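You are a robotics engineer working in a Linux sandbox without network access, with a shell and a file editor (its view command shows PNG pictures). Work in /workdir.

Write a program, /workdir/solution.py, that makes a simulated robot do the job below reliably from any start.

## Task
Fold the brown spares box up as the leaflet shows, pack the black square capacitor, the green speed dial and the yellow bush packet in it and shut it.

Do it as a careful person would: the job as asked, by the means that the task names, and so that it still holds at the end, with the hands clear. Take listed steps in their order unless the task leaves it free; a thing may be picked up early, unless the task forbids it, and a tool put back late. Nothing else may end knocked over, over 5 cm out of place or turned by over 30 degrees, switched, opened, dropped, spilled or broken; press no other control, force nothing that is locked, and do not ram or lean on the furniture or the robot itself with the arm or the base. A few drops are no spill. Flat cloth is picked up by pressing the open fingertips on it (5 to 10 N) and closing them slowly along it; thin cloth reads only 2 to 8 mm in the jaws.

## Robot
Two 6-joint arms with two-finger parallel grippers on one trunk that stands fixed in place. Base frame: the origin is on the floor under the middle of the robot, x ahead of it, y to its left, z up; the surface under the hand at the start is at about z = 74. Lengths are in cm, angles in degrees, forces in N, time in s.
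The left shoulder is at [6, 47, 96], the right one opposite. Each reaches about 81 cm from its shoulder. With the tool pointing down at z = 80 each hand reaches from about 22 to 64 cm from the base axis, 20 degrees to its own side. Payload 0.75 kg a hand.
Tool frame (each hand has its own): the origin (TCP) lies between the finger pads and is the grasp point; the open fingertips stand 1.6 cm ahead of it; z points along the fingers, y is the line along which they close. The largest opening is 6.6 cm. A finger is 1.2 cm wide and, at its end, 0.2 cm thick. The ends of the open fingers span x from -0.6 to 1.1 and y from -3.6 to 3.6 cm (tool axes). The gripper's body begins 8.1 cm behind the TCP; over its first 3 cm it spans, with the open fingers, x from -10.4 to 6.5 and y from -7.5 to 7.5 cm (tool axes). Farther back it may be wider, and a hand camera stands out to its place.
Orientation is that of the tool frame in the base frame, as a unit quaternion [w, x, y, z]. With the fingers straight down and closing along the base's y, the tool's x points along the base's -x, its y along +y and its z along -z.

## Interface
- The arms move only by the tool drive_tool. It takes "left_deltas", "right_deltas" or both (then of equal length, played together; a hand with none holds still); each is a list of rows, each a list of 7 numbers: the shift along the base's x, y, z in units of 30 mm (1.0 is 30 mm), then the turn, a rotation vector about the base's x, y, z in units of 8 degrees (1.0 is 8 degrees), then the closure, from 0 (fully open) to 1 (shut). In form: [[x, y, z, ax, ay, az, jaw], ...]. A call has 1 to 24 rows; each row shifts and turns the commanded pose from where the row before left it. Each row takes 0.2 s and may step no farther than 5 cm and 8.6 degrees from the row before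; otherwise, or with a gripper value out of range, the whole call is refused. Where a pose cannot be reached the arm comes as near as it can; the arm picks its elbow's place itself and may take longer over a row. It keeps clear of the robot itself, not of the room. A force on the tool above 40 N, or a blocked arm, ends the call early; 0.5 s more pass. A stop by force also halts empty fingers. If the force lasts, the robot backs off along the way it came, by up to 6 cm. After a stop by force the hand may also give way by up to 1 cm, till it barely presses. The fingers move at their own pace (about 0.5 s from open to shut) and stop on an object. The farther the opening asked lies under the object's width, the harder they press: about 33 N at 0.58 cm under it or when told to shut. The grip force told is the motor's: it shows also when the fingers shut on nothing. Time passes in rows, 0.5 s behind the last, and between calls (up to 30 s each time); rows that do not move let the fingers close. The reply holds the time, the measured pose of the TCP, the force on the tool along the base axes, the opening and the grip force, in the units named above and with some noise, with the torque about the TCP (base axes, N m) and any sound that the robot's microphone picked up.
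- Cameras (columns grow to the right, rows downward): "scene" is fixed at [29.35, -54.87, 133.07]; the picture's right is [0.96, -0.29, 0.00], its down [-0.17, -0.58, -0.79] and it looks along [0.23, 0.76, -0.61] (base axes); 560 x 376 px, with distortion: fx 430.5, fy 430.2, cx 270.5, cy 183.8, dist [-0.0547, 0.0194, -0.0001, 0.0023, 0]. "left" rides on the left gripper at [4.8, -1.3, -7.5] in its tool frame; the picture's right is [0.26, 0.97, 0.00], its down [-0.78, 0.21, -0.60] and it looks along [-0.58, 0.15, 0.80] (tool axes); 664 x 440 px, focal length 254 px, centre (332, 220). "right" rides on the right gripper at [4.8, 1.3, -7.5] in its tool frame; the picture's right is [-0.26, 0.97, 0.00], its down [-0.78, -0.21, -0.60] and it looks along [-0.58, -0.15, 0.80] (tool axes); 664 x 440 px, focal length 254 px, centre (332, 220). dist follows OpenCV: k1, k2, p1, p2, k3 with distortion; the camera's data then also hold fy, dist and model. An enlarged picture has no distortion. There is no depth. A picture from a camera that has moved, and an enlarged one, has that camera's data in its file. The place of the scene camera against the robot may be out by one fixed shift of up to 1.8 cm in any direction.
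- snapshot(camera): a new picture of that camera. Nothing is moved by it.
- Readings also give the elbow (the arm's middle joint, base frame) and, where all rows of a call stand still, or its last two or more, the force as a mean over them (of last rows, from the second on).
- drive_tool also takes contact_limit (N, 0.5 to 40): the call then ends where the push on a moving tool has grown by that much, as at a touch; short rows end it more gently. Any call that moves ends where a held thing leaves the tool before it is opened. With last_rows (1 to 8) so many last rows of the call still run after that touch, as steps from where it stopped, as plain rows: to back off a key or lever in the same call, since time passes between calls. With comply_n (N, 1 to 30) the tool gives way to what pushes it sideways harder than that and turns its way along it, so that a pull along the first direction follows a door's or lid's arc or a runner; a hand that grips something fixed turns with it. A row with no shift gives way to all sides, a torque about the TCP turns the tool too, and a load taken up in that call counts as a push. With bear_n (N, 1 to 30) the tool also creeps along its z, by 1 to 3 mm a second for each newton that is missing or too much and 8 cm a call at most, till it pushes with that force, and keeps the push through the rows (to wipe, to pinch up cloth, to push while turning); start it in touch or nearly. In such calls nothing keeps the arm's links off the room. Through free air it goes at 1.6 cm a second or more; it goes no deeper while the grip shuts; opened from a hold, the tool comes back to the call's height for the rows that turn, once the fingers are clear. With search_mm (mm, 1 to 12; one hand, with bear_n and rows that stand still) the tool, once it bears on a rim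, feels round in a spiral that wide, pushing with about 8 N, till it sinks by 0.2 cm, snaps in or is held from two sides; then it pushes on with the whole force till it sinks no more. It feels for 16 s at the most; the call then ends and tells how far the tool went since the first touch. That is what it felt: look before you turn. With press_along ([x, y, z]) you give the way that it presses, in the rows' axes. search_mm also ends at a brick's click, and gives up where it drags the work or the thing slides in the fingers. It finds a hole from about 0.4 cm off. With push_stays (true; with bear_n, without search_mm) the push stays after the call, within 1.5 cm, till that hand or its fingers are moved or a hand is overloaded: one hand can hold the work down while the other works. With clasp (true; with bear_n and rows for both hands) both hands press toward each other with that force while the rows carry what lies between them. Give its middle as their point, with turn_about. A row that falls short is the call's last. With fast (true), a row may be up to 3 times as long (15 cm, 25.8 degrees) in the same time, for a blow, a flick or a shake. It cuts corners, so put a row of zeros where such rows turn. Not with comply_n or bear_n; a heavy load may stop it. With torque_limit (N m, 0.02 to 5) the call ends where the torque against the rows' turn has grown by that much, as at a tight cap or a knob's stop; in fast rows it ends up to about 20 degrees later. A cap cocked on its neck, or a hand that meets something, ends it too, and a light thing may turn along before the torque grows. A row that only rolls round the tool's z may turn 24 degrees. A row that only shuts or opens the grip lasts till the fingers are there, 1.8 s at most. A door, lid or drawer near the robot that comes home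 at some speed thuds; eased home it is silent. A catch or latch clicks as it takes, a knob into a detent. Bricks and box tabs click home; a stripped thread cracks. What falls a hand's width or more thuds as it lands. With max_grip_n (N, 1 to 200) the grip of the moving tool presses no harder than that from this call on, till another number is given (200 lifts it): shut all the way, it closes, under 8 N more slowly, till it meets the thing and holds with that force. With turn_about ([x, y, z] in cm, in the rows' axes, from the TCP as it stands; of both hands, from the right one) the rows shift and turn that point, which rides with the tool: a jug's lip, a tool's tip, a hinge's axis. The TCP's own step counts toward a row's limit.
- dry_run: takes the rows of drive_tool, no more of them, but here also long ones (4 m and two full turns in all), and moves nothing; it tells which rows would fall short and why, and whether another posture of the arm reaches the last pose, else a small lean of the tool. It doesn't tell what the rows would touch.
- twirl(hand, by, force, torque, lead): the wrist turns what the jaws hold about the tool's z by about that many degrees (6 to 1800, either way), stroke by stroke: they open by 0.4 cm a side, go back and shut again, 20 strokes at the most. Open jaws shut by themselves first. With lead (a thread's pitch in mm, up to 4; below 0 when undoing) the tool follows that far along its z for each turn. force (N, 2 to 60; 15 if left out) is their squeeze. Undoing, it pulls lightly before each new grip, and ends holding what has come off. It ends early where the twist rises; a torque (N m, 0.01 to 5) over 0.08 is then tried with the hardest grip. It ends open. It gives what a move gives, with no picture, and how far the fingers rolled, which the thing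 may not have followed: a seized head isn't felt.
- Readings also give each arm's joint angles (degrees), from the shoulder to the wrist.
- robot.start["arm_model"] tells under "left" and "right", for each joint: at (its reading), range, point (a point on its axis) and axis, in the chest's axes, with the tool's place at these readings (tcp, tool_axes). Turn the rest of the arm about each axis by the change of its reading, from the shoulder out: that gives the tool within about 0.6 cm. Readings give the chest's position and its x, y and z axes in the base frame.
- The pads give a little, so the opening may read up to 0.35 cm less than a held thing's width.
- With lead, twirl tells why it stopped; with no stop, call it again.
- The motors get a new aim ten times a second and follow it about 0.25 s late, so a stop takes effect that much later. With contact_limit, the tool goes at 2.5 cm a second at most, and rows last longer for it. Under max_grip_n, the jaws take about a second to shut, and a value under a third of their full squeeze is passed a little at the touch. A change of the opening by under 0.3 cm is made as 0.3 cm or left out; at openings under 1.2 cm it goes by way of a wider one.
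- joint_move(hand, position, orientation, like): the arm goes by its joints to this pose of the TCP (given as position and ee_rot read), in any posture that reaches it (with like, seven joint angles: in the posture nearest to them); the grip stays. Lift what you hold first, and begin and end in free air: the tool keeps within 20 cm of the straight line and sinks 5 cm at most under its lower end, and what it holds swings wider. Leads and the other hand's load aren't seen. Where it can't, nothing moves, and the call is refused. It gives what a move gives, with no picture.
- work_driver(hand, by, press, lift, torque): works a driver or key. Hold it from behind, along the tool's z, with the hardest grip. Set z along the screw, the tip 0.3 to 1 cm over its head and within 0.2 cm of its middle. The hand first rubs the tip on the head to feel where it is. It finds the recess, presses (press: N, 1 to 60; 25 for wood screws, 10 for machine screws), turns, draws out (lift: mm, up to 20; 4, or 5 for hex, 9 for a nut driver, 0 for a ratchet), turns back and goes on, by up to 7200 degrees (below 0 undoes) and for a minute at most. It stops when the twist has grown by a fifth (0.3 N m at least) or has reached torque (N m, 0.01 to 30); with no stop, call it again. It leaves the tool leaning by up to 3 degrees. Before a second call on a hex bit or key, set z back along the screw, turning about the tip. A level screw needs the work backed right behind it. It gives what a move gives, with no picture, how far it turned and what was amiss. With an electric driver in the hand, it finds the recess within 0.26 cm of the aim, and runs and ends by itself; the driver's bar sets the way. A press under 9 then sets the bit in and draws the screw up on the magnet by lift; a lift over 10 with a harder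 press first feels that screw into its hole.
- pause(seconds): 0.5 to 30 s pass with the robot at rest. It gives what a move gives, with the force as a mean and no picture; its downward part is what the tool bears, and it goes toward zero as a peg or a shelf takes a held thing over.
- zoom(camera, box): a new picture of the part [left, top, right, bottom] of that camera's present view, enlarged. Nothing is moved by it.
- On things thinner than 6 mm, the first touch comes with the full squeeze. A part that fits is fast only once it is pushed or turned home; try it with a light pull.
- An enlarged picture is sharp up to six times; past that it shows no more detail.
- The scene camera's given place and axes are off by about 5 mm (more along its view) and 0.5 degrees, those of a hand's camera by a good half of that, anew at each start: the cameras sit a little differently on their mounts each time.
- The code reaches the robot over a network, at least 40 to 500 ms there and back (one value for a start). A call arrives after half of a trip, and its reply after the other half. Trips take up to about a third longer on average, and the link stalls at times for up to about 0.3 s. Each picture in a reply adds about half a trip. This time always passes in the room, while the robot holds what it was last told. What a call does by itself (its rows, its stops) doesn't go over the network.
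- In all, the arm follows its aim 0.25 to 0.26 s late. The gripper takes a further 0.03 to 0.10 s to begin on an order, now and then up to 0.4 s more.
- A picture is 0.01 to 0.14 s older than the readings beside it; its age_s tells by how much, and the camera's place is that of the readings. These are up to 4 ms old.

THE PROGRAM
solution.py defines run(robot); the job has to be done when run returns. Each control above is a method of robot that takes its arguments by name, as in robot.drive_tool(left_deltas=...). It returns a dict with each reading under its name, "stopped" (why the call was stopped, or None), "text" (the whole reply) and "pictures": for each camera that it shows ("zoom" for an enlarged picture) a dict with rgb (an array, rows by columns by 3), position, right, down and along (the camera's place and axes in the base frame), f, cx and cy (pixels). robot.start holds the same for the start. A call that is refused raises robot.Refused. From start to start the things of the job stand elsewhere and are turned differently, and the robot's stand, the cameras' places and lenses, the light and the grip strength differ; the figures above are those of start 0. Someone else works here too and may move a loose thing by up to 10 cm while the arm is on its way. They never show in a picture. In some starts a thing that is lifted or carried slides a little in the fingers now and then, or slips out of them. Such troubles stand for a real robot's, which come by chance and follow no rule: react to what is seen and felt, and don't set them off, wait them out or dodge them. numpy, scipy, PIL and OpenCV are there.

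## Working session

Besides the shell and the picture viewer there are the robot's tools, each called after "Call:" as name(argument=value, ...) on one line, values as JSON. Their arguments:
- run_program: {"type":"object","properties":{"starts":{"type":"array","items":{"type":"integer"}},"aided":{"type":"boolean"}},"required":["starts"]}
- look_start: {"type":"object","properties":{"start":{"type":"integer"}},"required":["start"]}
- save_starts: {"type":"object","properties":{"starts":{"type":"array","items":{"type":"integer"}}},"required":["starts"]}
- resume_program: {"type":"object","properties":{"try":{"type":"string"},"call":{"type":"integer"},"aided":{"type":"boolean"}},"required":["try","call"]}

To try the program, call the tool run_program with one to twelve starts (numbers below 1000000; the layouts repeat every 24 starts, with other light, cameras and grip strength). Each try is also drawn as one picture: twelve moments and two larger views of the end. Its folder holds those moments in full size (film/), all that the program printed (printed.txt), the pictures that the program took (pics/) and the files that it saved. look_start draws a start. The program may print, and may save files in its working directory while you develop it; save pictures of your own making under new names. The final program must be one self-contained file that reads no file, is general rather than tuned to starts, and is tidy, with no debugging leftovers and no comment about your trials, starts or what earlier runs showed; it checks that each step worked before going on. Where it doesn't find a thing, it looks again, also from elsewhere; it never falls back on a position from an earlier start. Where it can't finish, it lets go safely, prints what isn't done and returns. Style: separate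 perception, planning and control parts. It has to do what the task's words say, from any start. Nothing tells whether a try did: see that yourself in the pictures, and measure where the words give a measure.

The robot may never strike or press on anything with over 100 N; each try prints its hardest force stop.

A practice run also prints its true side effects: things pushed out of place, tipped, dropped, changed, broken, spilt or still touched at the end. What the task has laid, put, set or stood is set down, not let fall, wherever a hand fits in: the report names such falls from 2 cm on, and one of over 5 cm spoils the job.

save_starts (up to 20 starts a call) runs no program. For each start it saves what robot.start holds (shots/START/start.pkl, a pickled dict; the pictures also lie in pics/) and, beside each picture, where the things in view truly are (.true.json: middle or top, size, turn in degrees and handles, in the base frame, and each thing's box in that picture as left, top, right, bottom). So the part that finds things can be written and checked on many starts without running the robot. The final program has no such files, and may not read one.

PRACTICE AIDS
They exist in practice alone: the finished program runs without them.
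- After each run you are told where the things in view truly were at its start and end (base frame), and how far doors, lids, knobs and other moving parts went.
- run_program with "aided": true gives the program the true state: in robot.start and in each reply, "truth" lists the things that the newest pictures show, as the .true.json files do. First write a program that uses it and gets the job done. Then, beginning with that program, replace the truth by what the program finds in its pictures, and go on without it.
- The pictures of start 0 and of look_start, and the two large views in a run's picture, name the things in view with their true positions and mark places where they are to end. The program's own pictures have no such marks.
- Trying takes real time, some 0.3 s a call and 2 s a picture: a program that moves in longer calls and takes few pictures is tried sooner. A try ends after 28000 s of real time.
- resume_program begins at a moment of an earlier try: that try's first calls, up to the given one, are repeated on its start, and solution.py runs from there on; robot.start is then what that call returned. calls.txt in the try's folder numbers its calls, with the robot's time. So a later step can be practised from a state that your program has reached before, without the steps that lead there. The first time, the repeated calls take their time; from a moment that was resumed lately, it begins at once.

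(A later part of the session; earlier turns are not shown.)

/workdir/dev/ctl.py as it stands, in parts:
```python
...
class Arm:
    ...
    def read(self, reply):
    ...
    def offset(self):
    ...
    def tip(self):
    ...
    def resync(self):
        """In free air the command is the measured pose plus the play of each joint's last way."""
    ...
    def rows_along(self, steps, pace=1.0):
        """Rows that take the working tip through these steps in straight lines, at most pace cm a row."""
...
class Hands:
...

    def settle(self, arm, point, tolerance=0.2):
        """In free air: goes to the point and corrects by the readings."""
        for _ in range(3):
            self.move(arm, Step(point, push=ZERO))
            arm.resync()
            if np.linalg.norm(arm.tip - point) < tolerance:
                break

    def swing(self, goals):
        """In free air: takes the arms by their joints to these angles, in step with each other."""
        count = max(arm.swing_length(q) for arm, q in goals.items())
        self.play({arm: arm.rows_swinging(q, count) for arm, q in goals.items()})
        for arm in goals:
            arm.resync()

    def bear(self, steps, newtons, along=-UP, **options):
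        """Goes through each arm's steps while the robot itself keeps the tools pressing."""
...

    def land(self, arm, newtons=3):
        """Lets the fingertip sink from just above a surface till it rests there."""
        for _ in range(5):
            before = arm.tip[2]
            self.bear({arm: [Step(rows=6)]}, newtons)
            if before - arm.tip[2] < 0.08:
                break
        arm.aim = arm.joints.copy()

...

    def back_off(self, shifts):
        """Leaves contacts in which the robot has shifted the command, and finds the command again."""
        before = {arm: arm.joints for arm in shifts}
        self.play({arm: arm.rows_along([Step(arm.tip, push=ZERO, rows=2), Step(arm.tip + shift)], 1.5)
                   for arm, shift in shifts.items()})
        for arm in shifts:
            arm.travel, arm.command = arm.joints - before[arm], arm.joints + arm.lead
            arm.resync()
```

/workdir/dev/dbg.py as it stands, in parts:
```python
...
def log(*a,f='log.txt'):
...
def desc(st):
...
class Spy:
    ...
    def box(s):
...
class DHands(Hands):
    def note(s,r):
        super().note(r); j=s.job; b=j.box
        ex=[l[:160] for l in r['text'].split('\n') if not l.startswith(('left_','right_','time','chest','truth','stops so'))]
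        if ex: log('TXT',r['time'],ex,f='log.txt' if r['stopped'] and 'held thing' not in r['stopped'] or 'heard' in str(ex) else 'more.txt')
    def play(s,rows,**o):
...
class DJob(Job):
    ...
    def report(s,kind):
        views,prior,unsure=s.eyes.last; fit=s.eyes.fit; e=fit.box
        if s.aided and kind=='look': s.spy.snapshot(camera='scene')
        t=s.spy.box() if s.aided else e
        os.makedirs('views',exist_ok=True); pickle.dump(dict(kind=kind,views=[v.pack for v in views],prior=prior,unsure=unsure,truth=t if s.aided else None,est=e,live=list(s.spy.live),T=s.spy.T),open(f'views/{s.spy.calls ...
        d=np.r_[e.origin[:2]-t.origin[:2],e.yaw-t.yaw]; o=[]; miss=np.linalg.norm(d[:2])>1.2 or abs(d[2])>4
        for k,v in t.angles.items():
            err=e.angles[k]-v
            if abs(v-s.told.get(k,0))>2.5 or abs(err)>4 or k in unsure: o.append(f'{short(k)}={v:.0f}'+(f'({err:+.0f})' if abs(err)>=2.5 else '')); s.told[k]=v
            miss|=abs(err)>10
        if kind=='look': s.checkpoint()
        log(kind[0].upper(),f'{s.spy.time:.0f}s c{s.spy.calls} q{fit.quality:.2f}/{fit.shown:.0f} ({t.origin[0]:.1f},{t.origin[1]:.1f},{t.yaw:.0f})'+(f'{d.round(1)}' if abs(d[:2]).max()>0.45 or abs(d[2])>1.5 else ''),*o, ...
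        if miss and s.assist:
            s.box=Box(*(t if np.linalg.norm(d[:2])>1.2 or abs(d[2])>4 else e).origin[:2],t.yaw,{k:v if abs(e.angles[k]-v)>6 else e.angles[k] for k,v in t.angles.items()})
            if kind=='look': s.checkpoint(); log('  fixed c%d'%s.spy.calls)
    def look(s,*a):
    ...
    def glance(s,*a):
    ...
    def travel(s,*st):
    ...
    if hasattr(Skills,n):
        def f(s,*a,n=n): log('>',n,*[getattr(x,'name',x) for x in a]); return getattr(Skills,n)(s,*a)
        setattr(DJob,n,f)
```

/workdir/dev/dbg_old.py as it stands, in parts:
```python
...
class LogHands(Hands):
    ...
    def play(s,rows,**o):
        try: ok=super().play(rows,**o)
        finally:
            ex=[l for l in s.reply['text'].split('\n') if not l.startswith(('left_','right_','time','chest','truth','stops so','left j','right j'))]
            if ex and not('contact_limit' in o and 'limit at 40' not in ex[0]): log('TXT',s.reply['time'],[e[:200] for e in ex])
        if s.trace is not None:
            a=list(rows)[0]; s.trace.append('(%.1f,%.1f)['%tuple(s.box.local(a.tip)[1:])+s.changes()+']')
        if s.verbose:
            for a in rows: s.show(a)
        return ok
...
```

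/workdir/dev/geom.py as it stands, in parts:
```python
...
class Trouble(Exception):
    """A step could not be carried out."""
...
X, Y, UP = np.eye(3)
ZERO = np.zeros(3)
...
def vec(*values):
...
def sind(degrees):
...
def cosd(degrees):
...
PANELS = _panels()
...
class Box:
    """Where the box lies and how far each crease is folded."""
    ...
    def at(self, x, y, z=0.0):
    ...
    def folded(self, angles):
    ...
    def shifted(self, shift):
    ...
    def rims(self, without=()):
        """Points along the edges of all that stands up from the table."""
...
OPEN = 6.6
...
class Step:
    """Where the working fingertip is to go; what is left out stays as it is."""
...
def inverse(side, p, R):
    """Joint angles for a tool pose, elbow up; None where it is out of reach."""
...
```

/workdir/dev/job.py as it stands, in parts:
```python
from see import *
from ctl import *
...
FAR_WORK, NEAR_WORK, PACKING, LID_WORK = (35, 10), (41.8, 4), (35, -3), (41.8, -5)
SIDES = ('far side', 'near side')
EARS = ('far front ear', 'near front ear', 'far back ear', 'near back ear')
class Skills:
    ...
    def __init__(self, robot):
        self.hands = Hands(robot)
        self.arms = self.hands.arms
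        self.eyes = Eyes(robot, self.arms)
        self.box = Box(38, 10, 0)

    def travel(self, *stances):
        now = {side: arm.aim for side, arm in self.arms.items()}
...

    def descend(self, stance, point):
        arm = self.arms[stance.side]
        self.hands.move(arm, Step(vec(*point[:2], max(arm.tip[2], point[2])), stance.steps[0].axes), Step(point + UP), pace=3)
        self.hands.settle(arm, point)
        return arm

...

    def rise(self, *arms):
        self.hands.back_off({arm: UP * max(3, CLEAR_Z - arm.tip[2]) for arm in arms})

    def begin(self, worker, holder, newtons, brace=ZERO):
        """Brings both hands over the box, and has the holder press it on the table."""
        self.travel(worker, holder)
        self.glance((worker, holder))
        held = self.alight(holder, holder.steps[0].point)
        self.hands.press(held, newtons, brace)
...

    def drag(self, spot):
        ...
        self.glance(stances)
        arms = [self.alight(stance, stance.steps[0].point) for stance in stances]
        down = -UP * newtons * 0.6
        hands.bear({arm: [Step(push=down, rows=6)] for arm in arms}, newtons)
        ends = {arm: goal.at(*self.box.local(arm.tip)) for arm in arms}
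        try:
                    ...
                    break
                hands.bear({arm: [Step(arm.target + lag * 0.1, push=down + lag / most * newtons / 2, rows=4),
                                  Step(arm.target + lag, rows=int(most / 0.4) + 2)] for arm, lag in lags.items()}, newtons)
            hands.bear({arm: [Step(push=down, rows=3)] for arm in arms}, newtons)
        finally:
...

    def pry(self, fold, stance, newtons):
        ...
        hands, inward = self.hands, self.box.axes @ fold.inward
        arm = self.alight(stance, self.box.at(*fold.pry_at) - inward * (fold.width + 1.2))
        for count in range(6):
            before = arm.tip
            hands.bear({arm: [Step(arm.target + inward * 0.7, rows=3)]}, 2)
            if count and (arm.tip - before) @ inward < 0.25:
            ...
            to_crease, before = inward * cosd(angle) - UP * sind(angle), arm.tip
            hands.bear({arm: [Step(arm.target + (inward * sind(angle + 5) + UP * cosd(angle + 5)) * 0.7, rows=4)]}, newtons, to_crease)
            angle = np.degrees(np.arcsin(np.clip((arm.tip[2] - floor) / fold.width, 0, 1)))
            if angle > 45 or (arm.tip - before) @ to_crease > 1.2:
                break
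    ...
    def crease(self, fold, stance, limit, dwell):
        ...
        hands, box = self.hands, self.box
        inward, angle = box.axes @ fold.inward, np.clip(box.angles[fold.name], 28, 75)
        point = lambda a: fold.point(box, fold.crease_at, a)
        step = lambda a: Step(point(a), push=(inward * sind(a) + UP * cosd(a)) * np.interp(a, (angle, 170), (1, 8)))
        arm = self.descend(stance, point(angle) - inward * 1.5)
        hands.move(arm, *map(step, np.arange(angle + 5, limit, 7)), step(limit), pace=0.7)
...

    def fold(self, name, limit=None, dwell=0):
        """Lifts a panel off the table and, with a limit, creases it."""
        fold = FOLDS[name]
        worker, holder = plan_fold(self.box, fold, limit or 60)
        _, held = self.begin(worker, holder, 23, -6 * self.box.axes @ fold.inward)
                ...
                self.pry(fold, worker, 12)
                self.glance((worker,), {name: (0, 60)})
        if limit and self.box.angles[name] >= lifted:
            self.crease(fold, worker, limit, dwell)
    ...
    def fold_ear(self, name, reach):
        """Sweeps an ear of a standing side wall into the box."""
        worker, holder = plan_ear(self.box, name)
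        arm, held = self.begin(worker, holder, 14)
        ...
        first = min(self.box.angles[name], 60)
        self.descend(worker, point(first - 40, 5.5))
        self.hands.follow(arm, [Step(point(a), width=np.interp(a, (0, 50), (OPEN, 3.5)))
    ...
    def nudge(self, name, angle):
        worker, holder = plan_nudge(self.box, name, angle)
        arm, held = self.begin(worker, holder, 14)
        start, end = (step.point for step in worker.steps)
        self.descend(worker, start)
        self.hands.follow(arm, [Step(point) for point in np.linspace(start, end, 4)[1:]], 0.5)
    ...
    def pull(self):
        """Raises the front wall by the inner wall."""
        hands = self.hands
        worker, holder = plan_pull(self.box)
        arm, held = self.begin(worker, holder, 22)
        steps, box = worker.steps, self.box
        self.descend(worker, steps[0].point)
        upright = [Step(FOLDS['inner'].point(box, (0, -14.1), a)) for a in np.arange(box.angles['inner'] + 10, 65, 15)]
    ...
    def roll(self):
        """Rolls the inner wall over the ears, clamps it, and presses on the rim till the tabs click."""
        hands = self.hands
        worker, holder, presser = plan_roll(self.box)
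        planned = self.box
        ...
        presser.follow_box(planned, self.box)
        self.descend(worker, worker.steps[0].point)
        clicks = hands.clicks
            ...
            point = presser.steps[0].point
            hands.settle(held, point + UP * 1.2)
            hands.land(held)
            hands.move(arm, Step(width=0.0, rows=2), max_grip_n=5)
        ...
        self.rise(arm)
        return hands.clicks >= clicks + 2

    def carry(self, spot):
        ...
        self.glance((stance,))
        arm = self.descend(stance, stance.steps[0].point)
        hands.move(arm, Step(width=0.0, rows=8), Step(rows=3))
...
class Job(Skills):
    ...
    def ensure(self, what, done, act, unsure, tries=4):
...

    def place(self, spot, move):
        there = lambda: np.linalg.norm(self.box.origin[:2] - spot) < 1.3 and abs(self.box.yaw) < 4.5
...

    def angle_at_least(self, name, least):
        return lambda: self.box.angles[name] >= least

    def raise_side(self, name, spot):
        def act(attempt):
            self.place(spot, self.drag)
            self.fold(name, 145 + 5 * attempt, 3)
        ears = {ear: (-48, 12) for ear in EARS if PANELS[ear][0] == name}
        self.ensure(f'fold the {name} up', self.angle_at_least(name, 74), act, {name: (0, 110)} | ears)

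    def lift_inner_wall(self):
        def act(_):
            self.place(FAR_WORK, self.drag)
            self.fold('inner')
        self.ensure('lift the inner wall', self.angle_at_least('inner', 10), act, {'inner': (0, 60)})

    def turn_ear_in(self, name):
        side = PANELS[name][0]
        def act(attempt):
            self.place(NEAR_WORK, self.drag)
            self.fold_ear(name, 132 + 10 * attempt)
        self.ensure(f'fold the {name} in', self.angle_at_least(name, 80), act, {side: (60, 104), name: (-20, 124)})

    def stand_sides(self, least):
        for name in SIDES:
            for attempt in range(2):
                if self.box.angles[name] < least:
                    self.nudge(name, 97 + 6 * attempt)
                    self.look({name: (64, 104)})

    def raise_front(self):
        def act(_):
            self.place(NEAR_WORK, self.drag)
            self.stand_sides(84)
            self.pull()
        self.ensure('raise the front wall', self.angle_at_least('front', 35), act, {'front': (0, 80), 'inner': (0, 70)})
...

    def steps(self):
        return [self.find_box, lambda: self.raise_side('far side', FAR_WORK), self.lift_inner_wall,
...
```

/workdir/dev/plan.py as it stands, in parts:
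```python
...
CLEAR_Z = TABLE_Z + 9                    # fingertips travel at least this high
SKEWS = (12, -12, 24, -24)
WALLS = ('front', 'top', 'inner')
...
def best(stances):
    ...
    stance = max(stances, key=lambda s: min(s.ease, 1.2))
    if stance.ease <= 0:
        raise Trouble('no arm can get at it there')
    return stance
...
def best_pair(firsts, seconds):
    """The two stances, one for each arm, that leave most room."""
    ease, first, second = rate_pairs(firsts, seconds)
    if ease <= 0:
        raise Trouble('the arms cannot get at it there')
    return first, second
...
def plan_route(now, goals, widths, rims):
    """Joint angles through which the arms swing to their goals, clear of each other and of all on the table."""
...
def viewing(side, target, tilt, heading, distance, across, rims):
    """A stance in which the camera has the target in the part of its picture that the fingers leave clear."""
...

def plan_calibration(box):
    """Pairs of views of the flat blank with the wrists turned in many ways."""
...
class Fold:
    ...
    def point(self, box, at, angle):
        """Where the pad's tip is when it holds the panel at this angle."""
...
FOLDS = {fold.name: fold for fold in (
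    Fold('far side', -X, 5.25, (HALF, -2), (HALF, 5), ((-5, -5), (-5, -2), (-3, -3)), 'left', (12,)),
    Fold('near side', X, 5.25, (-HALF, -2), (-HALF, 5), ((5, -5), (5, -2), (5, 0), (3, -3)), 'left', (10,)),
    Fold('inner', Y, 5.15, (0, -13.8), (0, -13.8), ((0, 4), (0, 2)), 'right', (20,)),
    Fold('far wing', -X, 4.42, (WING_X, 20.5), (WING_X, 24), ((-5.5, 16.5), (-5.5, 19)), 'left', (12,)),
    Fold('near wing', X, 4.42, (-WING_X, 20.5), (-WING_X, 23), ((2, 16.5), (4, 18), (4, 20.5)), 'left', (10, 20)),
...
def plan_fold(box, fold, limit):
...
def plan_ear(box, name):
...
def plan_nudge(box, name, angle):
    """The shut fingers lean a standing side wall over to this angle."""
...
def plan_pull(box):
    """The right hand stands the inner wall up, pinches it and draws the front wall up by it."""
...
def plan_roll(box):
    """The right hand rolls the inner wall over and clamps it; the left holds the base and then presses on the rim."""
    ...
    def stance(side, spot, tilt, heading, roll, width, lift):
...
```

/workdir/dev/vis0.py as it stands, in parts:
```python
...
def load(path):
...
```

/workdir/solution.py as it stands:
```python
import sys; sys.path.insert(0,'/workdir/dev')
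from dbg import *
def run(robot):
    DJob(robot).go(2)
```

```bash
cd /workdir; sed -n '/^> drag/,$p' runs/072_start7/more.txt | grep -v "^TXT" | awk 'NR<=125' | cut -c1-130; grep -h TXT runs/072_start7/more.txt | cut -c1-250 | sed 's/[0-9.-]\+/N/g' | sort | uniq -c | sort -rn | head; python - <<'E'
import pickle
for k in (0,7,8,13,15,20):
    s=pickle.load(open(f'/workdir/shots/{k}/start.pkl','rb')); print(k,s['chest position'],s['chest axes'][0],s['arm_model']['left']['joints'][0]['point'] if 'joints' in s['arm_model']['left'] else list(s['arm_model']['left']))
E
```

```text
> drag (35, 10)
travel r tilt15 az49 x[-0.6 -0.7 -0.3] f0 e1.3 l tilt30 az-87 x[-0.7  0.6 -0.4] f0 e1.5
  26 43.0 r[ -0.5 -11.9  9 ] F[-0 -1 1.] w0.0 l[-0.1 19.2 9.6] F[ 2 -3 -0.] w0.0  
G 43s c28 q0.94/74 (39.9,8.8,38)[-0.8  0.1  0.3] 
  29 45.0 r[ -0.1 -11  2.1] F[ 1 -1 2.] w0.0  
  30 45.9 r[ -0.2 -11  1 ] F[-3 -0 1.] w0.0  
  31 46.8 r[ -0 -11.4  1.1] F[-5 -1 1.] w0.0  
  32 48.0 r[ 0.2 -11.4  0.9] F[-5 -1 1.] w0.0  
  33 49.9 r[ 0.5 -11.4  0.2] F[-7 -2 6.] w0.0 b3 box=(40.0,8.9,39)
  34 51.7 r[ 0.5 -11.4  0.3] F[-6 -1 5.] w0.0 b3 
  35 53.2 l[-0 19.2 2.2] F[-0 -0 2.] w0.0  
  36 54.0 l[-0 19.2 1.1] F[-1 2 1.] w0.0  
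  37 55.3 l[ 0.1 18.9 0.6] F[-0 7 12.] w0.0  
  38 57.1 l[ 0.1 18.8 0.6] F[-0 3 2.] w0.0 b3 box=(40.1,8.9,39)
  39 59.0 r[ 1.2 -11.7  0.2] F[-2 -0 17.] w0.0 l[ 0.2 18.5 0.5] F[-0 0 12.] w0.0 b14 box=(40.5,8.9,40)
  41 65.9 r[-6.6 -7.4 0.2] F[ 8 -3 15.] w0.0 l[ 6 19.9 0.6] F[-8 1 11.] w0.0 b14 box=(37.0,9.6,18)
  42 67.2 r[-6.6 -7.4 0.3] F[ 2 -1 15.] w0.0 l[ 6 19.8 0.5] F[-3 9 20.] w0.0 b14 
  43 69.5 r[ 1.8 -11.6  6.8] F[ 0 0 -3.] w0.0 l[ 0.1 18.2 8.7] F[-1 -0 -3.] w0.0  box=(37.2,9.7,18)
travel l tilt30 az-116 x[-1.   0.2  0.2] f0 e4.1 r tilt20 az81 x[-0.9 -0.5 -0.2] f0 e2.0
  44 71.7 l[ 4.9 15.8 27.1] F[ 0 -0 -1.] w6.6 r[-6.7 -4.9 27.8] F[ 1 1 -2.] w6.6  
L 74s c48 q0.98/227 (37.2,9.7,18)[-0.8  0.2  0. ] 
> drag (35, 10)
travel r tilt15 az54 x[-0.6 -0.8 -0.3] f0 e1.8 l tilt30 az-78 x[-0.2  0.8 -0.5] f0 e1.6
  49 77.7 r[ -0.3 -11.8  9.5] F[1 1 2.] w0.0 l[-0.3 19.1 9.4] F[ 2 -2 -1.] w0.0  
G 78s c51 q0.94/88 (37.2,9.7,18)[-0.8  0.2 -0.1] 
  52 79.8 r[ -0.1 -11.4  2.3] F[1 1 1.] w0.0  
  53 80.6 r[ -0.1 -11.4  1.3] F[ 1 -0 2.] w0.0  
  54 81.9 r[ -0.1 -11.4  0.6] F[-2 -2 1.] w0.0  
  55 83.7 r[ -0 -11.4  0.3] F[-4 -2 6.] w0.0 b3 box=(37.3,9.8,18)
  56 85.6 r[ -0 -11.4  0.3] F[-3 -1 5.] w0.0 b3 
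  57 87.0 l[-0.2 19.1 2.1] F[ 0 -0 1.] w0.0  
  58 87.9 l[-0 19.1 1.2] F[-1 1 2.] w0.0  
  59 89.1 l[ 0.2 18.9 0.6] F[-4 7 14.] w0.0  box=(37.4,9.7,18)
  60 91.0 l[ 0.3 18.8 0.7] F[-1 1 2.] w0.0 b3 
  61 92.3 r[ 0.4 -11.6  0.3] F[0 0 5.] w0.0 l[ 0.6 18.5 0.7] F[-0 1 2.] w0.0 b14 box=(37.8,9.7,18)
PRINT 92.3 While trying to slide the box to where the arms get at it: stopped in row 4 (left hand): the force on the tool passed i
  62 93.9 l[ 0.6 18.5 0.7] F[1 1 3.] w0.0  
  63 95.4 l[ 0.6 19.7 3.2] F[ 2 -2 -3.] w0.0  
  64 97.2 l[ 0.7 19.7 9 ] F[ 1 -0 -3.] w0.0  
  65 99.0 r[ 0.4 -11.6  0.3] F[2 1 0.] w0.0  
  66 100.5 r[ -0.2 -12  2.5] F[ 5 4 -3.] w0.0  box=(37.7,9.6,18)
  67 102.6 r[ -0.1 -11.9  8.9] F[ 0 0 -4.] w0.0  
travel l tilt32 az-114 x[-1.   0.   0.2] f0 e4.2 r tilt19 az78 x[-0.8 -0.6 -0.2] f0 e1.7
  68 106.0 l[ 6.3 15.3 26.7] F[-3 2 -1.] w6.6 r[-7.7 -3.6 27.8] F[ 1 1 -1.] w6.6  
L 108s c72 q0.97/238 (37.7,9.6,18)[-0.8  0.2  0.3] 
> drag (35, 10)
travel r tilt15 az53 x[-0.6 -0.8 -0.3] f0 e1.8 l tilt30 az-77 x[-0.2  0.8 -0.5] f0 e1.6
  73 112.2 r[ -0.3 -11.9  9.7] F[-0 1 2.] w0.0 l[-0.3 19  9.2] F[ 3 -1 -1.] w0.0  
G 112s c75 q0.95/94 (37.7,9.6,18)[-0.8  0.2  0.2] 
  76 114.2 r[ -0.2 -11.4  2.2] F[0 1 1.] w0.0  
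  77 115.1 r[ -0.1 -11.4  1.2] F[ 0 -0 1.] w0.0  
  78 116.4 r[ -0.2 -11.5  0.5] F[-4 -2 2.] w0.0  
  79 118.3 r[ 0.1 -11.4  0.3] F[-4 -3 6.] w0.0 b3 box=(37.8,9.8,18)
  80 120.2 r[ 0.1 -11.4  0.3] F[-3 -2 5.] w0.0 b3 
  81 121.7 l[-0.2 19.1 2.2] F[-0 1 1.] w0.0  
  82 122.6 l[-0.1 19  1.2] F[-1 1 2.] w0.0  
  83 123.8 l[ 0.1 19  0.7] F[-2 2 1.] w0.0  
  84 125.7 l[ 0.2 19  0.6] F[-2 2 5.] w0.0 b3 
  85 127.6 r[ 0.4 -11.5  0.2] F[-4 -3 15.] w0.0 l[ 0.4 18.9 0.6] F[-0 -2 8.] w0.0 b14 box=(38.1,9.8,19)
  86 132.0 r[ -4.7 -10.4  0.3] F[10 -1 14.] w0.0 l[ 4.5 18.6 0.6] F[-10  5 19.] w0.0 b14 box=(36.3,9.7,5)
  87 133.5 r[ -4.8 -10.4  0.3] F[ 1 -1 18.] w0.0 l[ 4.4 18.6 0.6] F[-1 -3 8.] w0.0 b14 
  88 135.7 r[ 0.5 -11.8  7.2] F[-0 0 -2.] w0.0 l[ 0.5 19.1 9.1] F[-0 -1 -4.] w0.0  
travel l tilt28 az-119 x[-0.9  0.3  0.1] f0 e3.9 r tilt22 az83 x[-0.9 -0.3 -0.2] f0 e2.3
  89 138.8 l[ 2.8 15.8 27.1] F[-4 1 -1.] w6.6 r[-4.7 -6.3 27.3] F[ 0 1 -2.] w6.6  
L 141s c93 q0.98/219 (36.3,9.7,5)[-0.7  0.1 -0.5] 
> fold far side 145 3
travel l tilt27 az-111 x[-0.4  0.9 -0.3] f1 e1.5 r tilt23 az64 x[ 0.4 -0.9 -0.3] f0 e1.6
  94 144.4 l[14.2 -1.8 8 ] F[-5 4 0.] w6.6 r[-5.4 -5.4 9.7] F[1 0 1.] w0.0  
G 144s c96 q0.94/99 (36.3,9.7,5)[-0.7  0.1 -0.5] 
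  97 146.4 r[-5 -5.1 2.4] F[1 1 1.] w0.0  
  98 147.3 r[-5.1 -5.1 1.1] F[-1 -3 2.] w0.0  
  99 148.5 r[-5 -5.1 0.6] F[-3 -4 3.] w0.0  
  100 150.3 r[-4.9 -4.9 0.3] F[-3 -6 6.] w0.0 b3 box=(36.4,9.8,5)
  101 152.2 r[-4.8 -4.9 0.3] F[-2 -5 5.] w0.0 b3 
  102 153.6 r[-4.8 -4.7 0.3] F[-4 -6 26.] w0.0  box=(36.5,10.0,5)
  103 155.5 r[-4.7 -4.7 0.3] F[-10 -7 25.] w0.0 b23 box=(36.6,10.0,5)
G 156s c104 q0.87/41 (36.6,10.0,5)[-0.7 -0.1 -0.5] 
  105 157.2 l[14.7 -1.9 1.8] F[ 1 -1 1.] w6.6  
  106 158.1 l[14.6 -1.8 0.7] F[-5 3 1.] w6.6  
  107 159.0 l[14.7 -2  0.8] F[-4 3 2.] w6.6  
  108 160.3 l[14.7 -2.1 0.6] F[ 1 -0 2.] w6.6  
  109 162.1 l[14.7 -2.1 0.3] F[-3 4 9.] w6.5 b3 
  110 164.0 l[14.7 -2.1 0.3] F[0 1 5.] w6.6 b3 
  111 165.3 l[14.6 -2  0.3] F[ 6 -5 0.] w6.6 b2 
  112 166.5 l[14.4 -1.9 0.3] F[ 6 -4 3.] w6.6 b2 
  113 167.9 l[14.2 -1.9 0.3] F[9 1 5.] w6.6 b2 
  114 169.4 l[13.6 -2.1 0.3] F[11 1 4.] w6.6 b2 
  115 170.9 l[13.6 -2.1 0.3] F[11 3 1.] w6.6 b2 
  116 172.3 l[13.5 -1.9 0.3] F[16 1 -1.] w6.6 b12 box=(36.5,10.1,5)
  117 173.9 l[13.4 -1.6 0.6] F[18 -0 -3.] w6.6 b12 fs=2 box=(36.4,10.2,6)
  118 175.3 l[13.3 -1.6 1 ] F[17 -0 -3.] w6.6 b12 fs=8 box=(36.3,10.2,6)
  119 176.8 l[13.1 -1.5 1.7] F[16 -1 -5.] w6.6 b12 fs=15
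  120 178.2 l[12.9 -1.5 2.5] F[15 -0 -2.] w6.6 b12 fs=24
  121 179.7 l[12.3 -1.5 3.5] F[15 1 3.] w6.6 b12 fs=38
  122 181.2 l[11.8 -1.6 4.1] F[14 2 4.] w6.6 b12 fs=46
  123 182.8 l[15.1 -1.5 3.8] F[-6 3 1.] w6.6  fs=19
  124 184.1 l[15.2 -1.6 9.4] F[ 1 -1 -2.] w6.6  
G 184s c125 q0.90/43 (36.3,10.2,6)[-0.6 -0.2 -0.3] fs=19(-15) MISS
  126 186.3 l[14.4 4.9 2.6] F[ 0 -0 2.] w6.6  
  127 187.1 l[14.4 4.9 1.6] F[ 1 -1 1.] w6.6  
  128 188.0 l[14.3 5  1.3] F[ 0 -1 1.] w6.6  
  129 192.4 l[5.3 5.2 2.8] F[ 5 0 12.] w6.6  fs=139 ffe=-7 fbe=-7 box=(36.2,10.4,8)
  131 198.3 l[10.9 5  4 ] F[-3 3 1.] w6.6  fs=80 ffe=-1 fbe=-1
  132 200.2 l[11.1 5  8.5] F[ 1 -1 -3.] w6.6  
  133 202.4 r[-5.1 -4.7 7.5] F[ 0 1 -2.] w0.0  box=(36.1,10.2,8)
travel l tilt29 az-117 x[-1.   0.2  0.1] f0 e4.0 r tilt21 az82 x[-0.9 -0.4 -0.2] f0 e2.0
  134 205.7 l[ 3.9 15.6 27.9] F[ 5 -2 -0.] w6.6 r[-5.6 -5.7 27.8] F[ 1 1 -2.] w6.6  
L 208s c138 q0.98/204 (36.1,10.2,8)[-0.8  0.2 -0.5] fs=80 ffe=-1 fbe=-1 
STEP 2
> drag (35, 10)
travel r tilt15 az56 x[-0.5 -0.8 -0.3] f0 e1.8 l tilt30 az-74 x[-0.2  0.8 -0.5] f0 e1.6
  139 211.9 r[ -0.4 -11.9  9.8] F[-0 0 1.] w0.0 l[-0.1 19.1 9.4] F[ 3 -1 -2.] w0.0  
G 212s c141 q0.96/106 (36.1,10.2,8)[-0.7  0.2 -0.5] 
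  142 214.0 r[ -0.2 -11.5  2.1] F[1 1 2.] w0.0  
  143 214.8 r[ -0.2 -11.5  1 ] F[1 1 2.] w0.0  
  144 215.7 r[ -0.2 -11.7  1 ] F[-4 -3 2.] w0.0  
  145 216.6 r[ -0 -11.5  1.2] F[-4 -3 1.] w0.0  
  146 217.8 r[ 0.1 -11.4  0.7] F[-4 -4 2.] w0.0  
  147 219.7 r[ 0.3 -11.1  0.3] F[-2 -2 5.] w0.0 b3 box=(36.3,10.5,8)
  148 221.5 r[ 0.3 -11.1  0.3] F[-2 -2 6.] w0.0 b3 
  149 223.0 l[-0.2 19.4 2.2] F[-0 -1 2.] w0.0  
  150 223.9 l[-0 19.3 1.2] F[-1 2 2.] w0.0  
  151 224.8 l[ 0.1 18.9 1.1] F[-3 2 0.] w0.0  
  152 226.0 l[-0.1 18.9 0.7] F[ 0 -0 2.] w0.0  
  153 227.9 l[-0.1 18.9 0.7] F[ 2 -3 4.] w0.0 b3 
     54 TXT N ["left joints allow a turn about the tool's z of: [N, N]"]
     52 TXT N ["right joints allow a turn about the tool's z of: [N, N]"]
     35 TXT N ["left joints allow a turn about the tool's z of: [N, N]", "right joints allow a turn about the tool's z of: [N, N]"]
      1 TXT N ["left joints allow a turn about the tool's z of: [N, N]", "right joints allow a turn about the tool's z of: [N, N]", 'stopped in row N (left hand): the force on the tool passed its limit at N N (the readings are from after
0 [-0.01, 0.01, 96.0] [1.0, 0.0004, 0.0] ['at', 'range', 'point', 'axis', 'slides', 'tcp', 'tool_axes']
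7 [-0.0, -0.02, 96.01] [1.0, 0.0, 0.0] ['at', 'range', 'point', 'axis', 'slides', 'tcp', 'tool_axes']
8 [0.01, 0.01, 95.99] [1.0, 0.0, 0.0] ['at', 'range', 'point', 'axis', 'slides', 'tcp', 'tool_axes']
13 [-0.01, -0.01, 95.99] [1.0, 0.0, 0.0] ['at', 'range', 'point', 'axis', 'slides', 'tcp', 'tool_axes']
15 [-0.0, -0.01, 96.01] [1.0, 0.0, 0.0] ['at', 'range', 'point', 'axis', 'slides', 'tcp', 'tool_axes']
20 [-0.01, 0.01, 96.01] [1.0, 0.0, 0.0] ['at', 'range', 'point', 'axis', 'slides', 'tcp', 'tool_axes']
```

```bash
cd /workdir; awk '$1>=88 && $1<=135 || $1>=180 && $1<=199' runs/072_start8/more.txt | grep -v "^[TLG>Pt]" | cut -c1-100;  awk '$1>=177 && $1<=192' runs/072_start7/more.txt | grep -v "^[TLG>Pt]" | cut -c1-100
```

```text
  88 145.9 l[14.4 -2.1 0.2] F[ 0 -1 1.] w6.6  
  89 147.8 l[14.4 -2 -0 ] F[-3 3 8.] w6.5 b3 
  90 149.7 l[14.4 -2 -0 ] F[-1 1 5.] w6.5 b3 
  91 151.1 l[14.1 -1.8 -0 ] F[ 8 -4 1.] w6.6 b2 
  92 152.5 l[13.8 -1.7 -0 ] F[ 8 -4 3.] w6.6 b2 
  93 153.9 l[13.6 -1.6 -0 ] F[11 -5 2.] w6.6 b2 
  94 155.5 l[13.5 -1.6 -0 ] F[ 7 -0 2.] w6.6 b2 box=(35.7,10.5,-3)
  95 157.1 l[13.5 -1.6 -0 ] F[11 2 3.] w6.6 b2 
  96 158.6 l[13.5 -1.6 -0 ] F[16 2 4.] w6.6 b2 
  97 160.2 l[13.4 -1.4 -0 ] F[17 -1 0.] w6.6 b12 box=(35.6,10.5,-2)
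  98 161.8 l[13.2 -1.1 0.1] F[15 2 -2.] w6.6 b12 fs=1 box=(35.4,10.7,-1)
  99 163.4 l[13.2 -1  0.5] F[20 0 -3.] w6.6 b12 fs=6
  100 164.9 l[13.1 -0.9 0.9] F[16 2 -3.] w6.6 b12 fs=10 box=(35.3,10.7,-1)
  101 166.5 l[12.9 -0.9 1.6] F[17 1 -2.] w6.6 b12 fs=18
  102 168.0 l[12.6 -0.9 2.4] F[16 1 -0.] w6.6 b12 fs=28
  103 169.6 l[ 7.5 -4.2 1.9] F[ 5 -4 -3.] w6.6 b12 fs=8
  104 172.0 l[11.5 -4.3 1.3] F[-3 2 1.] w6.6  
  105 173.6 l[11.3 -4.1 9.4] F[ 0 -0 -3.] w6.6  
  107 175.8 l[14.7 -1.9 1.8] F[ 1 -0 1.] w6.6  
  108 176.8 l[14.8 -2  1 ] F[ 1 -0 2.] w6.6  
  109 177.7 l[14.2 -1.9 0.5] F[ 4 -3 -2.] w6.6  
  110 178.7 l[14.4 -2.2 1.1] F[-5 3 2.] w6.6  
  111 180.1 l[14.7 -2.1 0.4] F[-3 2 2.] w6.6  
  112 182.1 l[14.8 -2.1 -0 ] F[-4 4 6.] w6.5 b3 box=(35.4,10.7,-1)
  113 184.0 l[14.8 -2.1 -0 ] F[-5 4 5.] w6.5 b3 
  114 185.5 l[14.7 -2.1 -0 ] F[ 7 -4 2.] w6.6 b2 
  115 186.8 l[14.5 -1.9 0 ] F[ 8 -4 5.] w6.6 b2 
  116 188.1 l[13.9 -1.7 -0 ] F[ 6 -2 4.] w6.6 b2 
  117 189.5 l[13.4 -1.6 -0 ] F[ 8 -3 5.] w6.6 b2 
  118 190.8 l[13 -1.5 0 ] F[11 -3 4.] w6.6 b2 
  119 192.2 l[12.9 -1.3 0 ] F[15 -5 2.] w6.6 b2 box=(35.3,10.8,0)
  120 193.8 l[12.7 -0.7 0 ] F[14 -3 -0.] w6.6 b12 fs=9 box=(35.1,11.0,2)
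  121 195.3 l[12.5 -0.5 0.7] F[14 -2 -1.] w6.6 b12 fs=17 box=(35.0,11.1,2)
  122 196.9 l[12.2 -0.3 1.3] F[14 -3 -1.] w6.6 b12 fs=23 box=(34.9,11.1,3)
  123 198.5 l[11.8 -0.1 1.9] F[15 -2 -1.] w6.6 b12 fs=30 box=(34.8,11.2,3)
  124 200.1 l[11.4 -0.1 2.6] F[14 -1 1.] w6.6 b12 fs=40 box=(34.8,11.2,4)
  125 201.7 l[ 8.6 -0.9 1.9] F[ 8 -2 -2.] w6.6 b12 fs=67
  126 203.5 l[10.8 -0.8 1.1] F[-4 3 1.] w6.6  fs=40
  127 205.1 l[11.1 -0.9 9.6] F[-0 -0 -2.] w6.6  fs=33
  129 207.6 l[14.2 4.8 2.9] F[ 0 -0 1.] w6.6  
  130 208.6 l[14.1 4.8 1.7] F[1 0 2.] w6.6  
  131 209.5 l[14.1 4.8 1.7] F[-4 2 1.] w6.6  
  132 210.5 l[14.3 5.1 1.7] F[ 0 -1 -2.] w6.6  
  133 215.3 l[5.4 5.3 2.8] F[ 6 -1 9.] w6.6  fs=140 ffe=-11 fbe=-11
  135 221.5 l[10.8 5.1 4.2] F[-3 2 1.] w6.6  fs=81 ffe=-2 fbe=-2 box=(34.8,11.3,4)
  180 287.1 r[ -0.4 -20.2  2 ] F[0 0 2.] w6.6  
  181 288.1 r[ -0.4 -20.2  0.9] F[ 0 -0 2.] w6.6  
  182 289.1 r[ -0.4 -20.1  0.8] F[-3 -3 1.] w6.6  
  183 290.0 r[ -0.1 -20.1  0.8] F[-4 -4 0.] w6.6  
  184 291.4 r[ 0.2 -20.1  0.4] F[1 2 2.] w6.6  box=(35.6,9.6,1)
  185 293.4 r[ 0.2 -20.1 -0 ] F[-2 -1 8.] w6.6 b3 
  186 295.5 r[ 0.2 -20.1 -0 ] F[0 1 3.] w6.6 b3 
  187 296.8 r[ 0.2 -20  -0 ] F[-7 -8 10.] w6.6 b2 
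  188 298.2 r[ 0.4 -19.6 -0.1] F[-6 -9 4.] w6.6 b2 
  189 299.6 r[ 0.4 -19.6 -0 ] F[ -9 -17  8.] w6.6 b2 
  190 301.1 r[ 0.6 -19.5  0.1] F[ -4 -11 -2.] w6.6 b12 front=1 box=(35.6,9.6,2)
  191 302.7 r[ 1 -19.4  0.8] F[ -5 -17  0.] w6.6 b12 front=2 top=3 inner=2 box=(35.8,9.7,3)
  192 304.2 r[ 1.2 -19.2  1.2] F[ -5 -16  0.] w6.6 b12 front=0 top=7 inner=7
  193 305.8 r[ 1.4 -19  1.7] F[ -4 -17  0.] w6.6 b12 top=10 inner=10 box=(35.9,9.8,3)
  194 307.4 r[ 1.7 -18.6  2.4] F[ -3 -16  2.] w6.6 b12 top=14 inner=14 box=(36.0,9.9,4)
  195 308.9 r[ 2 -17.9  3.3] F[ -6 -18  6.] w6.6 b12 top=15 inner=24 box=(36.1,10.0,5)
  196 310.5 r[ 2 -17.5  3.7] F[ -4 -17  8.] w6.6 b12 top=12 inner=34
  197 312.3 r[ 1.9 -20.1  4.4] F[ 5 4 -2.] w6.6  top=0 inner=15
  198 313.7 r[ 1.9 -20  9.9] F[-0 -0 -2.] w6.6  box=(36.2,10.0,5)
  177 259.5 r[ -0.5 -20.3  0.7] F[-3 -3 1.] w6.6  box=(35.8,9.9,3)
  178 260.5 r[ -0 -20.4  0.8] F[-3 -3 1.] w6.6  
  179 261.8 r[ -0 -20.3  0.3] F[-4 -3 1.] w6.6  
  180 263.6 r[ -0 -20.2 -0 ] F[-5 -6 6.] w6.6 b3 
  181 265.5 r[ 0 -20.2 -0 ] F[-3 -5 6.] w6.6 b3 
  182 266.7 r[ 0.1 -20.1 -0 ] F[-5 -5 4.] w6.6 b2 box=(35.8,9.8,3)
  183 268.0 r[ 0.2 -19.5 -0 ] F[-6 -9 6.] w6.6 b2 
  184 269.3 r[ 0.2 -19.5 -0 ] F[ -9 -13  7.] w6.6 b2 box=(35.8,9.8,4)
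  185 270.7 r[ 0.5 -19.5  0.3] F[ -5 -13 -1.] w6.6 b12 front=2 box=(35.9,9.9,4)
  186 272.2 r[ 1 -19.2  1 ] F[ -6 -15  0.] w6.6 b12 top=4 inner=3 box=(36.0,10.0,5)
  187 273.7 r[ 1.2 -19.1  1.5] F[ -6 -15  1.] w6.6 b12 top=7 inner=6 box=(36.1,10.0,6)
  188 275.1 r[ 1.6 -18.7  2.2] F[ -6 -16  2.] w6.6 b12 front=0 top=12 inner=12 box=(36.2,10.1,6)
  189 276.6 r[ 1.9 -18.2  3 ] F[ -7 -17  5.] w6.6 b12 top=15 inner=19 box=(36.3,10.2,7)
  190 278.1 r[ 1.9 -17.5  3.7] F[ -5 -17  9.] w6.6 b12 top=12 inner=34
  191 279.7 r[ 1.9 -20  4 ] F[ 5 5 -1.] w6.6  front=1 top=0 inner=18 box=(36.4,10.3,8)
  192 281.0 r[ 2 -19.8  9.9] F[ 0 0 -2.] w6.6  box=(36.5,10.3,8)
```

```bash
cd /workdir/dev; cat > ed.py <<'E'
def sub(f,*pairs):
    s=open('/workdir/dev/'+f).read()
    for a,b in zip(pairs[::2],pairs[1::2]):
        assert s.count(a)==1,(f,s.count(a),a[:70]); s=s.replace(a,b)
    open('/workdir/dev/'+f,'w').write(s)
def between(f,a,b,new):
    """replace from a up to (not including) b; b None = to the end"""
    s=open('/workdir/dev/'+f).read(); assert s.count(a)==1,(f,s.count(a),a); i=s.index(a); j=s.index(b,i+1) if b else len(s)
    open('/workdir/dev/'+f,'w').write(s[:i]+new+s[j:])
E
python - <<'E'
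from ed import *
between('ctl.py','    def settle(','    def swing(','''    def settle(self, points, tolerance=0.35):
        """In free air: goes on toward each arm's point till the readings say that it is there."""
        for _ in range(3):
            self.play({arm: arm.rows_along([Step(point, push=ZERO)], 2.5) for arm, point in points.items()})
            for arm in points:
                arm.resync()
            points = {arm: point for arm, point in points.items() if np.linalg.norm(arm.tip - point) > tolerance}
            if not points:
                break

''')
between('ctl.py','    def land(','    def back_off(','''    def land(self, arms, newtons=3):
        """Lets the fingertips sink from just above a surface till they rest there."""
        sinking = arms
        for count in range(5):
            before = {arm: arm.tip[2] for arm in sinking}
            self.bear({arm: [Step(rows=5)] for arm in sinking}, newtons)
            sinking = [arm for arm in sinking if before[arm] - arm.tip[2] > 0.1]
            if not sinking:
                break
        for arm in arms:
            arm.aim = arm.joints.copy()

    def load(self, arms, newtons):
        """Builds up a downward push by stages, since how much of it arrives depends on the posture."""
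        for _ in range(3):
            steps = {arm: Step(push=arm.push - UP * 0.4 * (newtons - arm.force[2]), rows=2) for arm in arms if arm.force[2] < newtons - 4}
            if steps:
                self.play({arm: arm.rows_along([step]) for arm, step in steps.items()})

    def press(self, arm, newtons, brace=ZERO):
        """Presses down with a tip that has landed, and keeps pressing."""
        self.load([arm], newtons)
        self.bear({arm: [Step(push=arm.push + brace, rows=6)]}, newtons, push_stays=True)

''')
sub('plan.py','def plan_calibration(box):','''def plan_peek(box, fold, holder):
    """A slanting view of a lifted panel for the working hand, while the other holds on."""
    target, s = fold.point(box, fold.pry_at, 0) + box.axes @ fold.inward * 4, 1 if fold.worker == 'right' else -1
    views = [viewing(fold.worker, target, tilt, box.yaw + s * heading, 33, box.axes @ Y, box.rims())
             for heading, tilt in product((45, 60, 30, 75), (40, 33, 48))]
    return best_pair(views, [holder])[0]


def plan_calibration(box):''',
'''    if stance.ease <= 0:
        raise Trouble('no arm''','''    if stance.ease < LEAST_EASE:
        raise Trouble('no arm''',
'''    if ease <= 0:
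        raise Trouble('the arms cannot get at it''','''    if ease < LEAST_EASE:
        raise Trouble('the arms cannot get at it''',
'''    if ease <= 0:
        raise Trouble('the arms cannot get at the front''','''    if ease < LEAST_EASE:
        raise Trouble('the arms cannot get at the front''',
"SKEWS = (12,","LEAST_EASE = 0.2\nSKEWS = (12,")
between('job.py','    def descend(','    def rise(','''    def arrange(self, spot, planner, *details):
        """The plan for a piece of work. The box is first moved to the spot if it lies badly for it."""
        for _ in range(6):
            if np.linalg.norm(self.box.origin[:2] - spot) < 2.5 and abs(self.box.yaw) < 9:
                with suppress(Trouble):
                    return planner(self.box, *details)
            (self.carry if self.locked else self.drag)(spot)
            self.look({})
        raise Trouble('the box does not come to lie where the arms get at it')

    def descend(self, points):
        """Takes the tip of each stance over its point, and down to it."""
        arms = {stance: self.arms[stance.side] for stance in points}
        self.hands.play({arms[stance]: arms[stance].rows_along([Step(vec(*point[:2], max(arms[stance].tip[2], point[2])), stance.steps[0].axes),
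                                                               Step(point + UP)], 3) for stance, point in points.items()})
        self.hands.settle({arms[stance]: point for stance, point in points.items()})
        return list(arms.values())

    def alight(self, points):
        arms = self.descend({stance: point + UP * 0.8 for stance, point in points.items()})
        self.hands.land(arms)
        return arms

''')
sub('job.py',"        self.box = Box(38, 10, 0)\n","        self.box = Box(38, 10, 0)\n        self.locked = False\n",
"from see import *","from contextlib import suppress\nfrom see import *",
"held = self.alight(holder, holder.steps[0].point)","held, = self.alight({holder: holder.steps[0].point})",
'''        arms = [self.alight(stance, stance.steps[0].point) for stance in stances]
        down = -UP * newtons * 0.6
        hands.bear({arm: [Step(push=down, rows=6)] for arm in arms}, newtons)
''','''        arms = self.alight({stance: stance.steps[0].point for stance in stances})
        hands.load(arms, newtons)
        downs = {arm: arm.push for arm in arms}
''',"push=down + lag","push=downs[arm] + lag","Step(push=down, rows=3)","Step(push=downs[arm], rows=3)",
"arm = self.alight(stance, self.box.at(*fold.pry_at) - inward * (fold.width + 1.2))","arm, = self.alight({stance: self.box.at(*fold.pry_at) - inward * (fold.width + 1.2)})\n        start, along = arm.tip, np.cross(UP, inward)\n        onward = lambda shift: arm.target + shift - along * 0.6 * ((arm.tip - start) @ along)",
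"Step(arm.target + inward * 0.7, rows=3)","Step(onward(inward * 0.7), rows=3)",
"Step(arm.target + (inward * sind(angle + 5) + UP * cosd(angle + 5)) * 0.7, rows=4)","Step(onward((inward * sind(angle + 5) + UP * cosd(angle + 5)) * 0.7), rows=4)",
"if angle > 45 or","if angle > 50 or",
"arm = self.descend(stance, point(angle) - inward * 1.5)","arm, = self.descend({stance: point(angle) - inward * 1.5})",
"np.clip(box.angles[fold.name], 28, 75)","np.clip(box.angles[fold.name], 25, 75)",
"def fold(self, name, limit=None, dwell=0):","def fold(self, name, spot, limit=None, dwell=0):",
"worker, holder = plan_fold(self.box, fold, limit or 60)","worker, holder = self.arrange(spot, plan_fold, fold, limit or 60)",
'''                self.glance((worker,), {name: (0, 60)})
''','''                self.travel(plan_peek(self.box, fold, holder))
                self.glance((worker,), {name: (0, 60)})
                if limit or self.box.angles[name] < lifted:
                    self.travel(worker)
''',
"worker, holder = plan_ear(self.box, name)","worker, holder = self.arrange(NEAR_WORK, plan_ear, name)",
"self.descend(worker, point(first - 40, 5.5))","self.descend({worker: point(first - 40, 5.5)})",
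"worker, holder = plan_nudge(self.box, name, angle)","worker, holder = self.arrange(NEAR_WORK, plan_nudge, name, angle)",
"self.descend(worker, start)","self.descend({worker: start})",
"worker, holder = plan_pull(self.box)","worker, holder = self.arrange(NEAR_WORK, plan_pull)",
"self.descend(worker, steps[0].point)","self.descend({worker: steps[0].point})",
"worker, holder, presser = plan_roll(self.box)","worker, holder, presser = self.arrange(NEAR_WORK, plan_roll)",
"self.descend(worker, worker.steps[0].point)","self.descend({worker: worker.steps[0].point})",
"hands.settle(held, point + UP * 1.2)\n            hands.land(held)","hands.settle({held: point + UP * 1.2})\n            hands.land([held])",
"arm = self.descend(stance, stance.steps[0].point)","arm, = self.descend({stance: stance.steps[0].point})",
"        return hands.clicks >= clicks + 2\n","        self.locked = hands.clicks >= clicks + 2\n        if self.locked:\n            self.box = self.box.folded({'front': 90, 'top': 81, 'inner': 99, 'near front ear': 90, 'far front ear': 90})\n")
between('job.py','    def place(','    def steps(','''    def angle_at_least(self, name, least):
        return lambda: self.box.angles[name] >= least

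    def raise_side(self, name, spot):
        ears = {ear: (-48, 12) for ear in EARS if PANELS[ear][0] == name}
        self.ensure(f'fold the {name} up', self.angle_at_least(name, 74),
                    lambda attempt: self.fold(name, spot, 150 + 5 * attempt, 3), {name: (0, 110)} | ears)

    def lift_inner_wall(self):
        self.ensure('lift the inner wall', self.angle_at_least('inner', 10), lambda _: self.fold('inner', FAR_WORK), {'inner': (0, 60)})

    def turn_ear_in(self, name):
        self.ensure(f'fold the {name} in', self.angle_at_least(name, 80), lambda attempt: self.fold_ear(name, 132 + 10 * attempt),
                    {PANELS[name][0]: (60, 104), name: (-20, 124)})

    def stand_sides(self, least):
        for name in SIDES:
            for attempt in range(2):
                if self.box.angles[name] < least:
                    self.nudge(name, 97 + 6 * attempt)
                    self.look({name: (64, 104)})

    def raise_front(self):
        def act(_):
            self.stand_sides(82)
            self.pull()
        self.ensure('raise the front wall', self.angle_at_least('front', 35), act, {'front': (0, 80), 'inner': (0, 70)})

    def lock_front(self):
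        def act(_):
            self.stand_sides(82)
            self.roll()
        self.ensure('lock the front wall', lambda: self.locked, act, {}, 1)

''')
sub('dbg.py',"t=s.spy.box() if s.aided else e\n","t=s.spy.box() if s.aided else e\n        if not hasattr(s,'offset'): s.offset=e.origin-t.origin; log('offset',s.offset[:2],*[a.error for a in s.arms.values()])\n        t=t.shifted(s.offset)\n",
"'truth','stops so')","'truth','stops so','left j','right j')","log('>',n,*[getattr(x,'name',x) for x in a])","log('>',n,*[getattr(x,'name',x) for x in a if type(x)!=tuple])")
E
sed -i 's/go(2)/go()/' ../solution.py; python -c "
from dbg import *
for n,p,A in (('far side',FAR_WORK,{}),('inner',FAR_WORK,{'far side':82}),('near side',NEAR_WORK,{'far side':82}),('far wing',LID_WORK,{}),('near wing',LID_WORK,{}),('flap',LID_WORK,{})):
    b=Box(*p,0,A); w,h=plan_fold(b,FOLDS[n],150 if n!='inner' else 60); k=plan_peek(b,FOLDS[n],h); print(n,desc(k),len(plan_route({w.side:w.start,h.side:inverse(h.side,h.steps[0].point,h.axes)},{k.side:k.start},{w.side:OPEN,h.side:0},b.rims())))"
```

```text
far side l tilt31 az-61 x[-0.8  0.3 -0.4] f0 e2.5 1
inner r tilt31 az61 x[-0.8 -0.3 -0.4] f0 e2.1 1
near side l tilt31 az-61 x[-0.8  0.3 -0.4] f0 e2.1 1
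far wing l tilt31 az-61 x[-0.8  0.3 -0.4] f0 e3.0 1
near wing l tilt31 az-61 x[-0.8  0.3 -0.4] f0 e2.0 1
flap l tilt31 az-61 x[-0.8  0.3 -0.4] f0 e2.4 1
```

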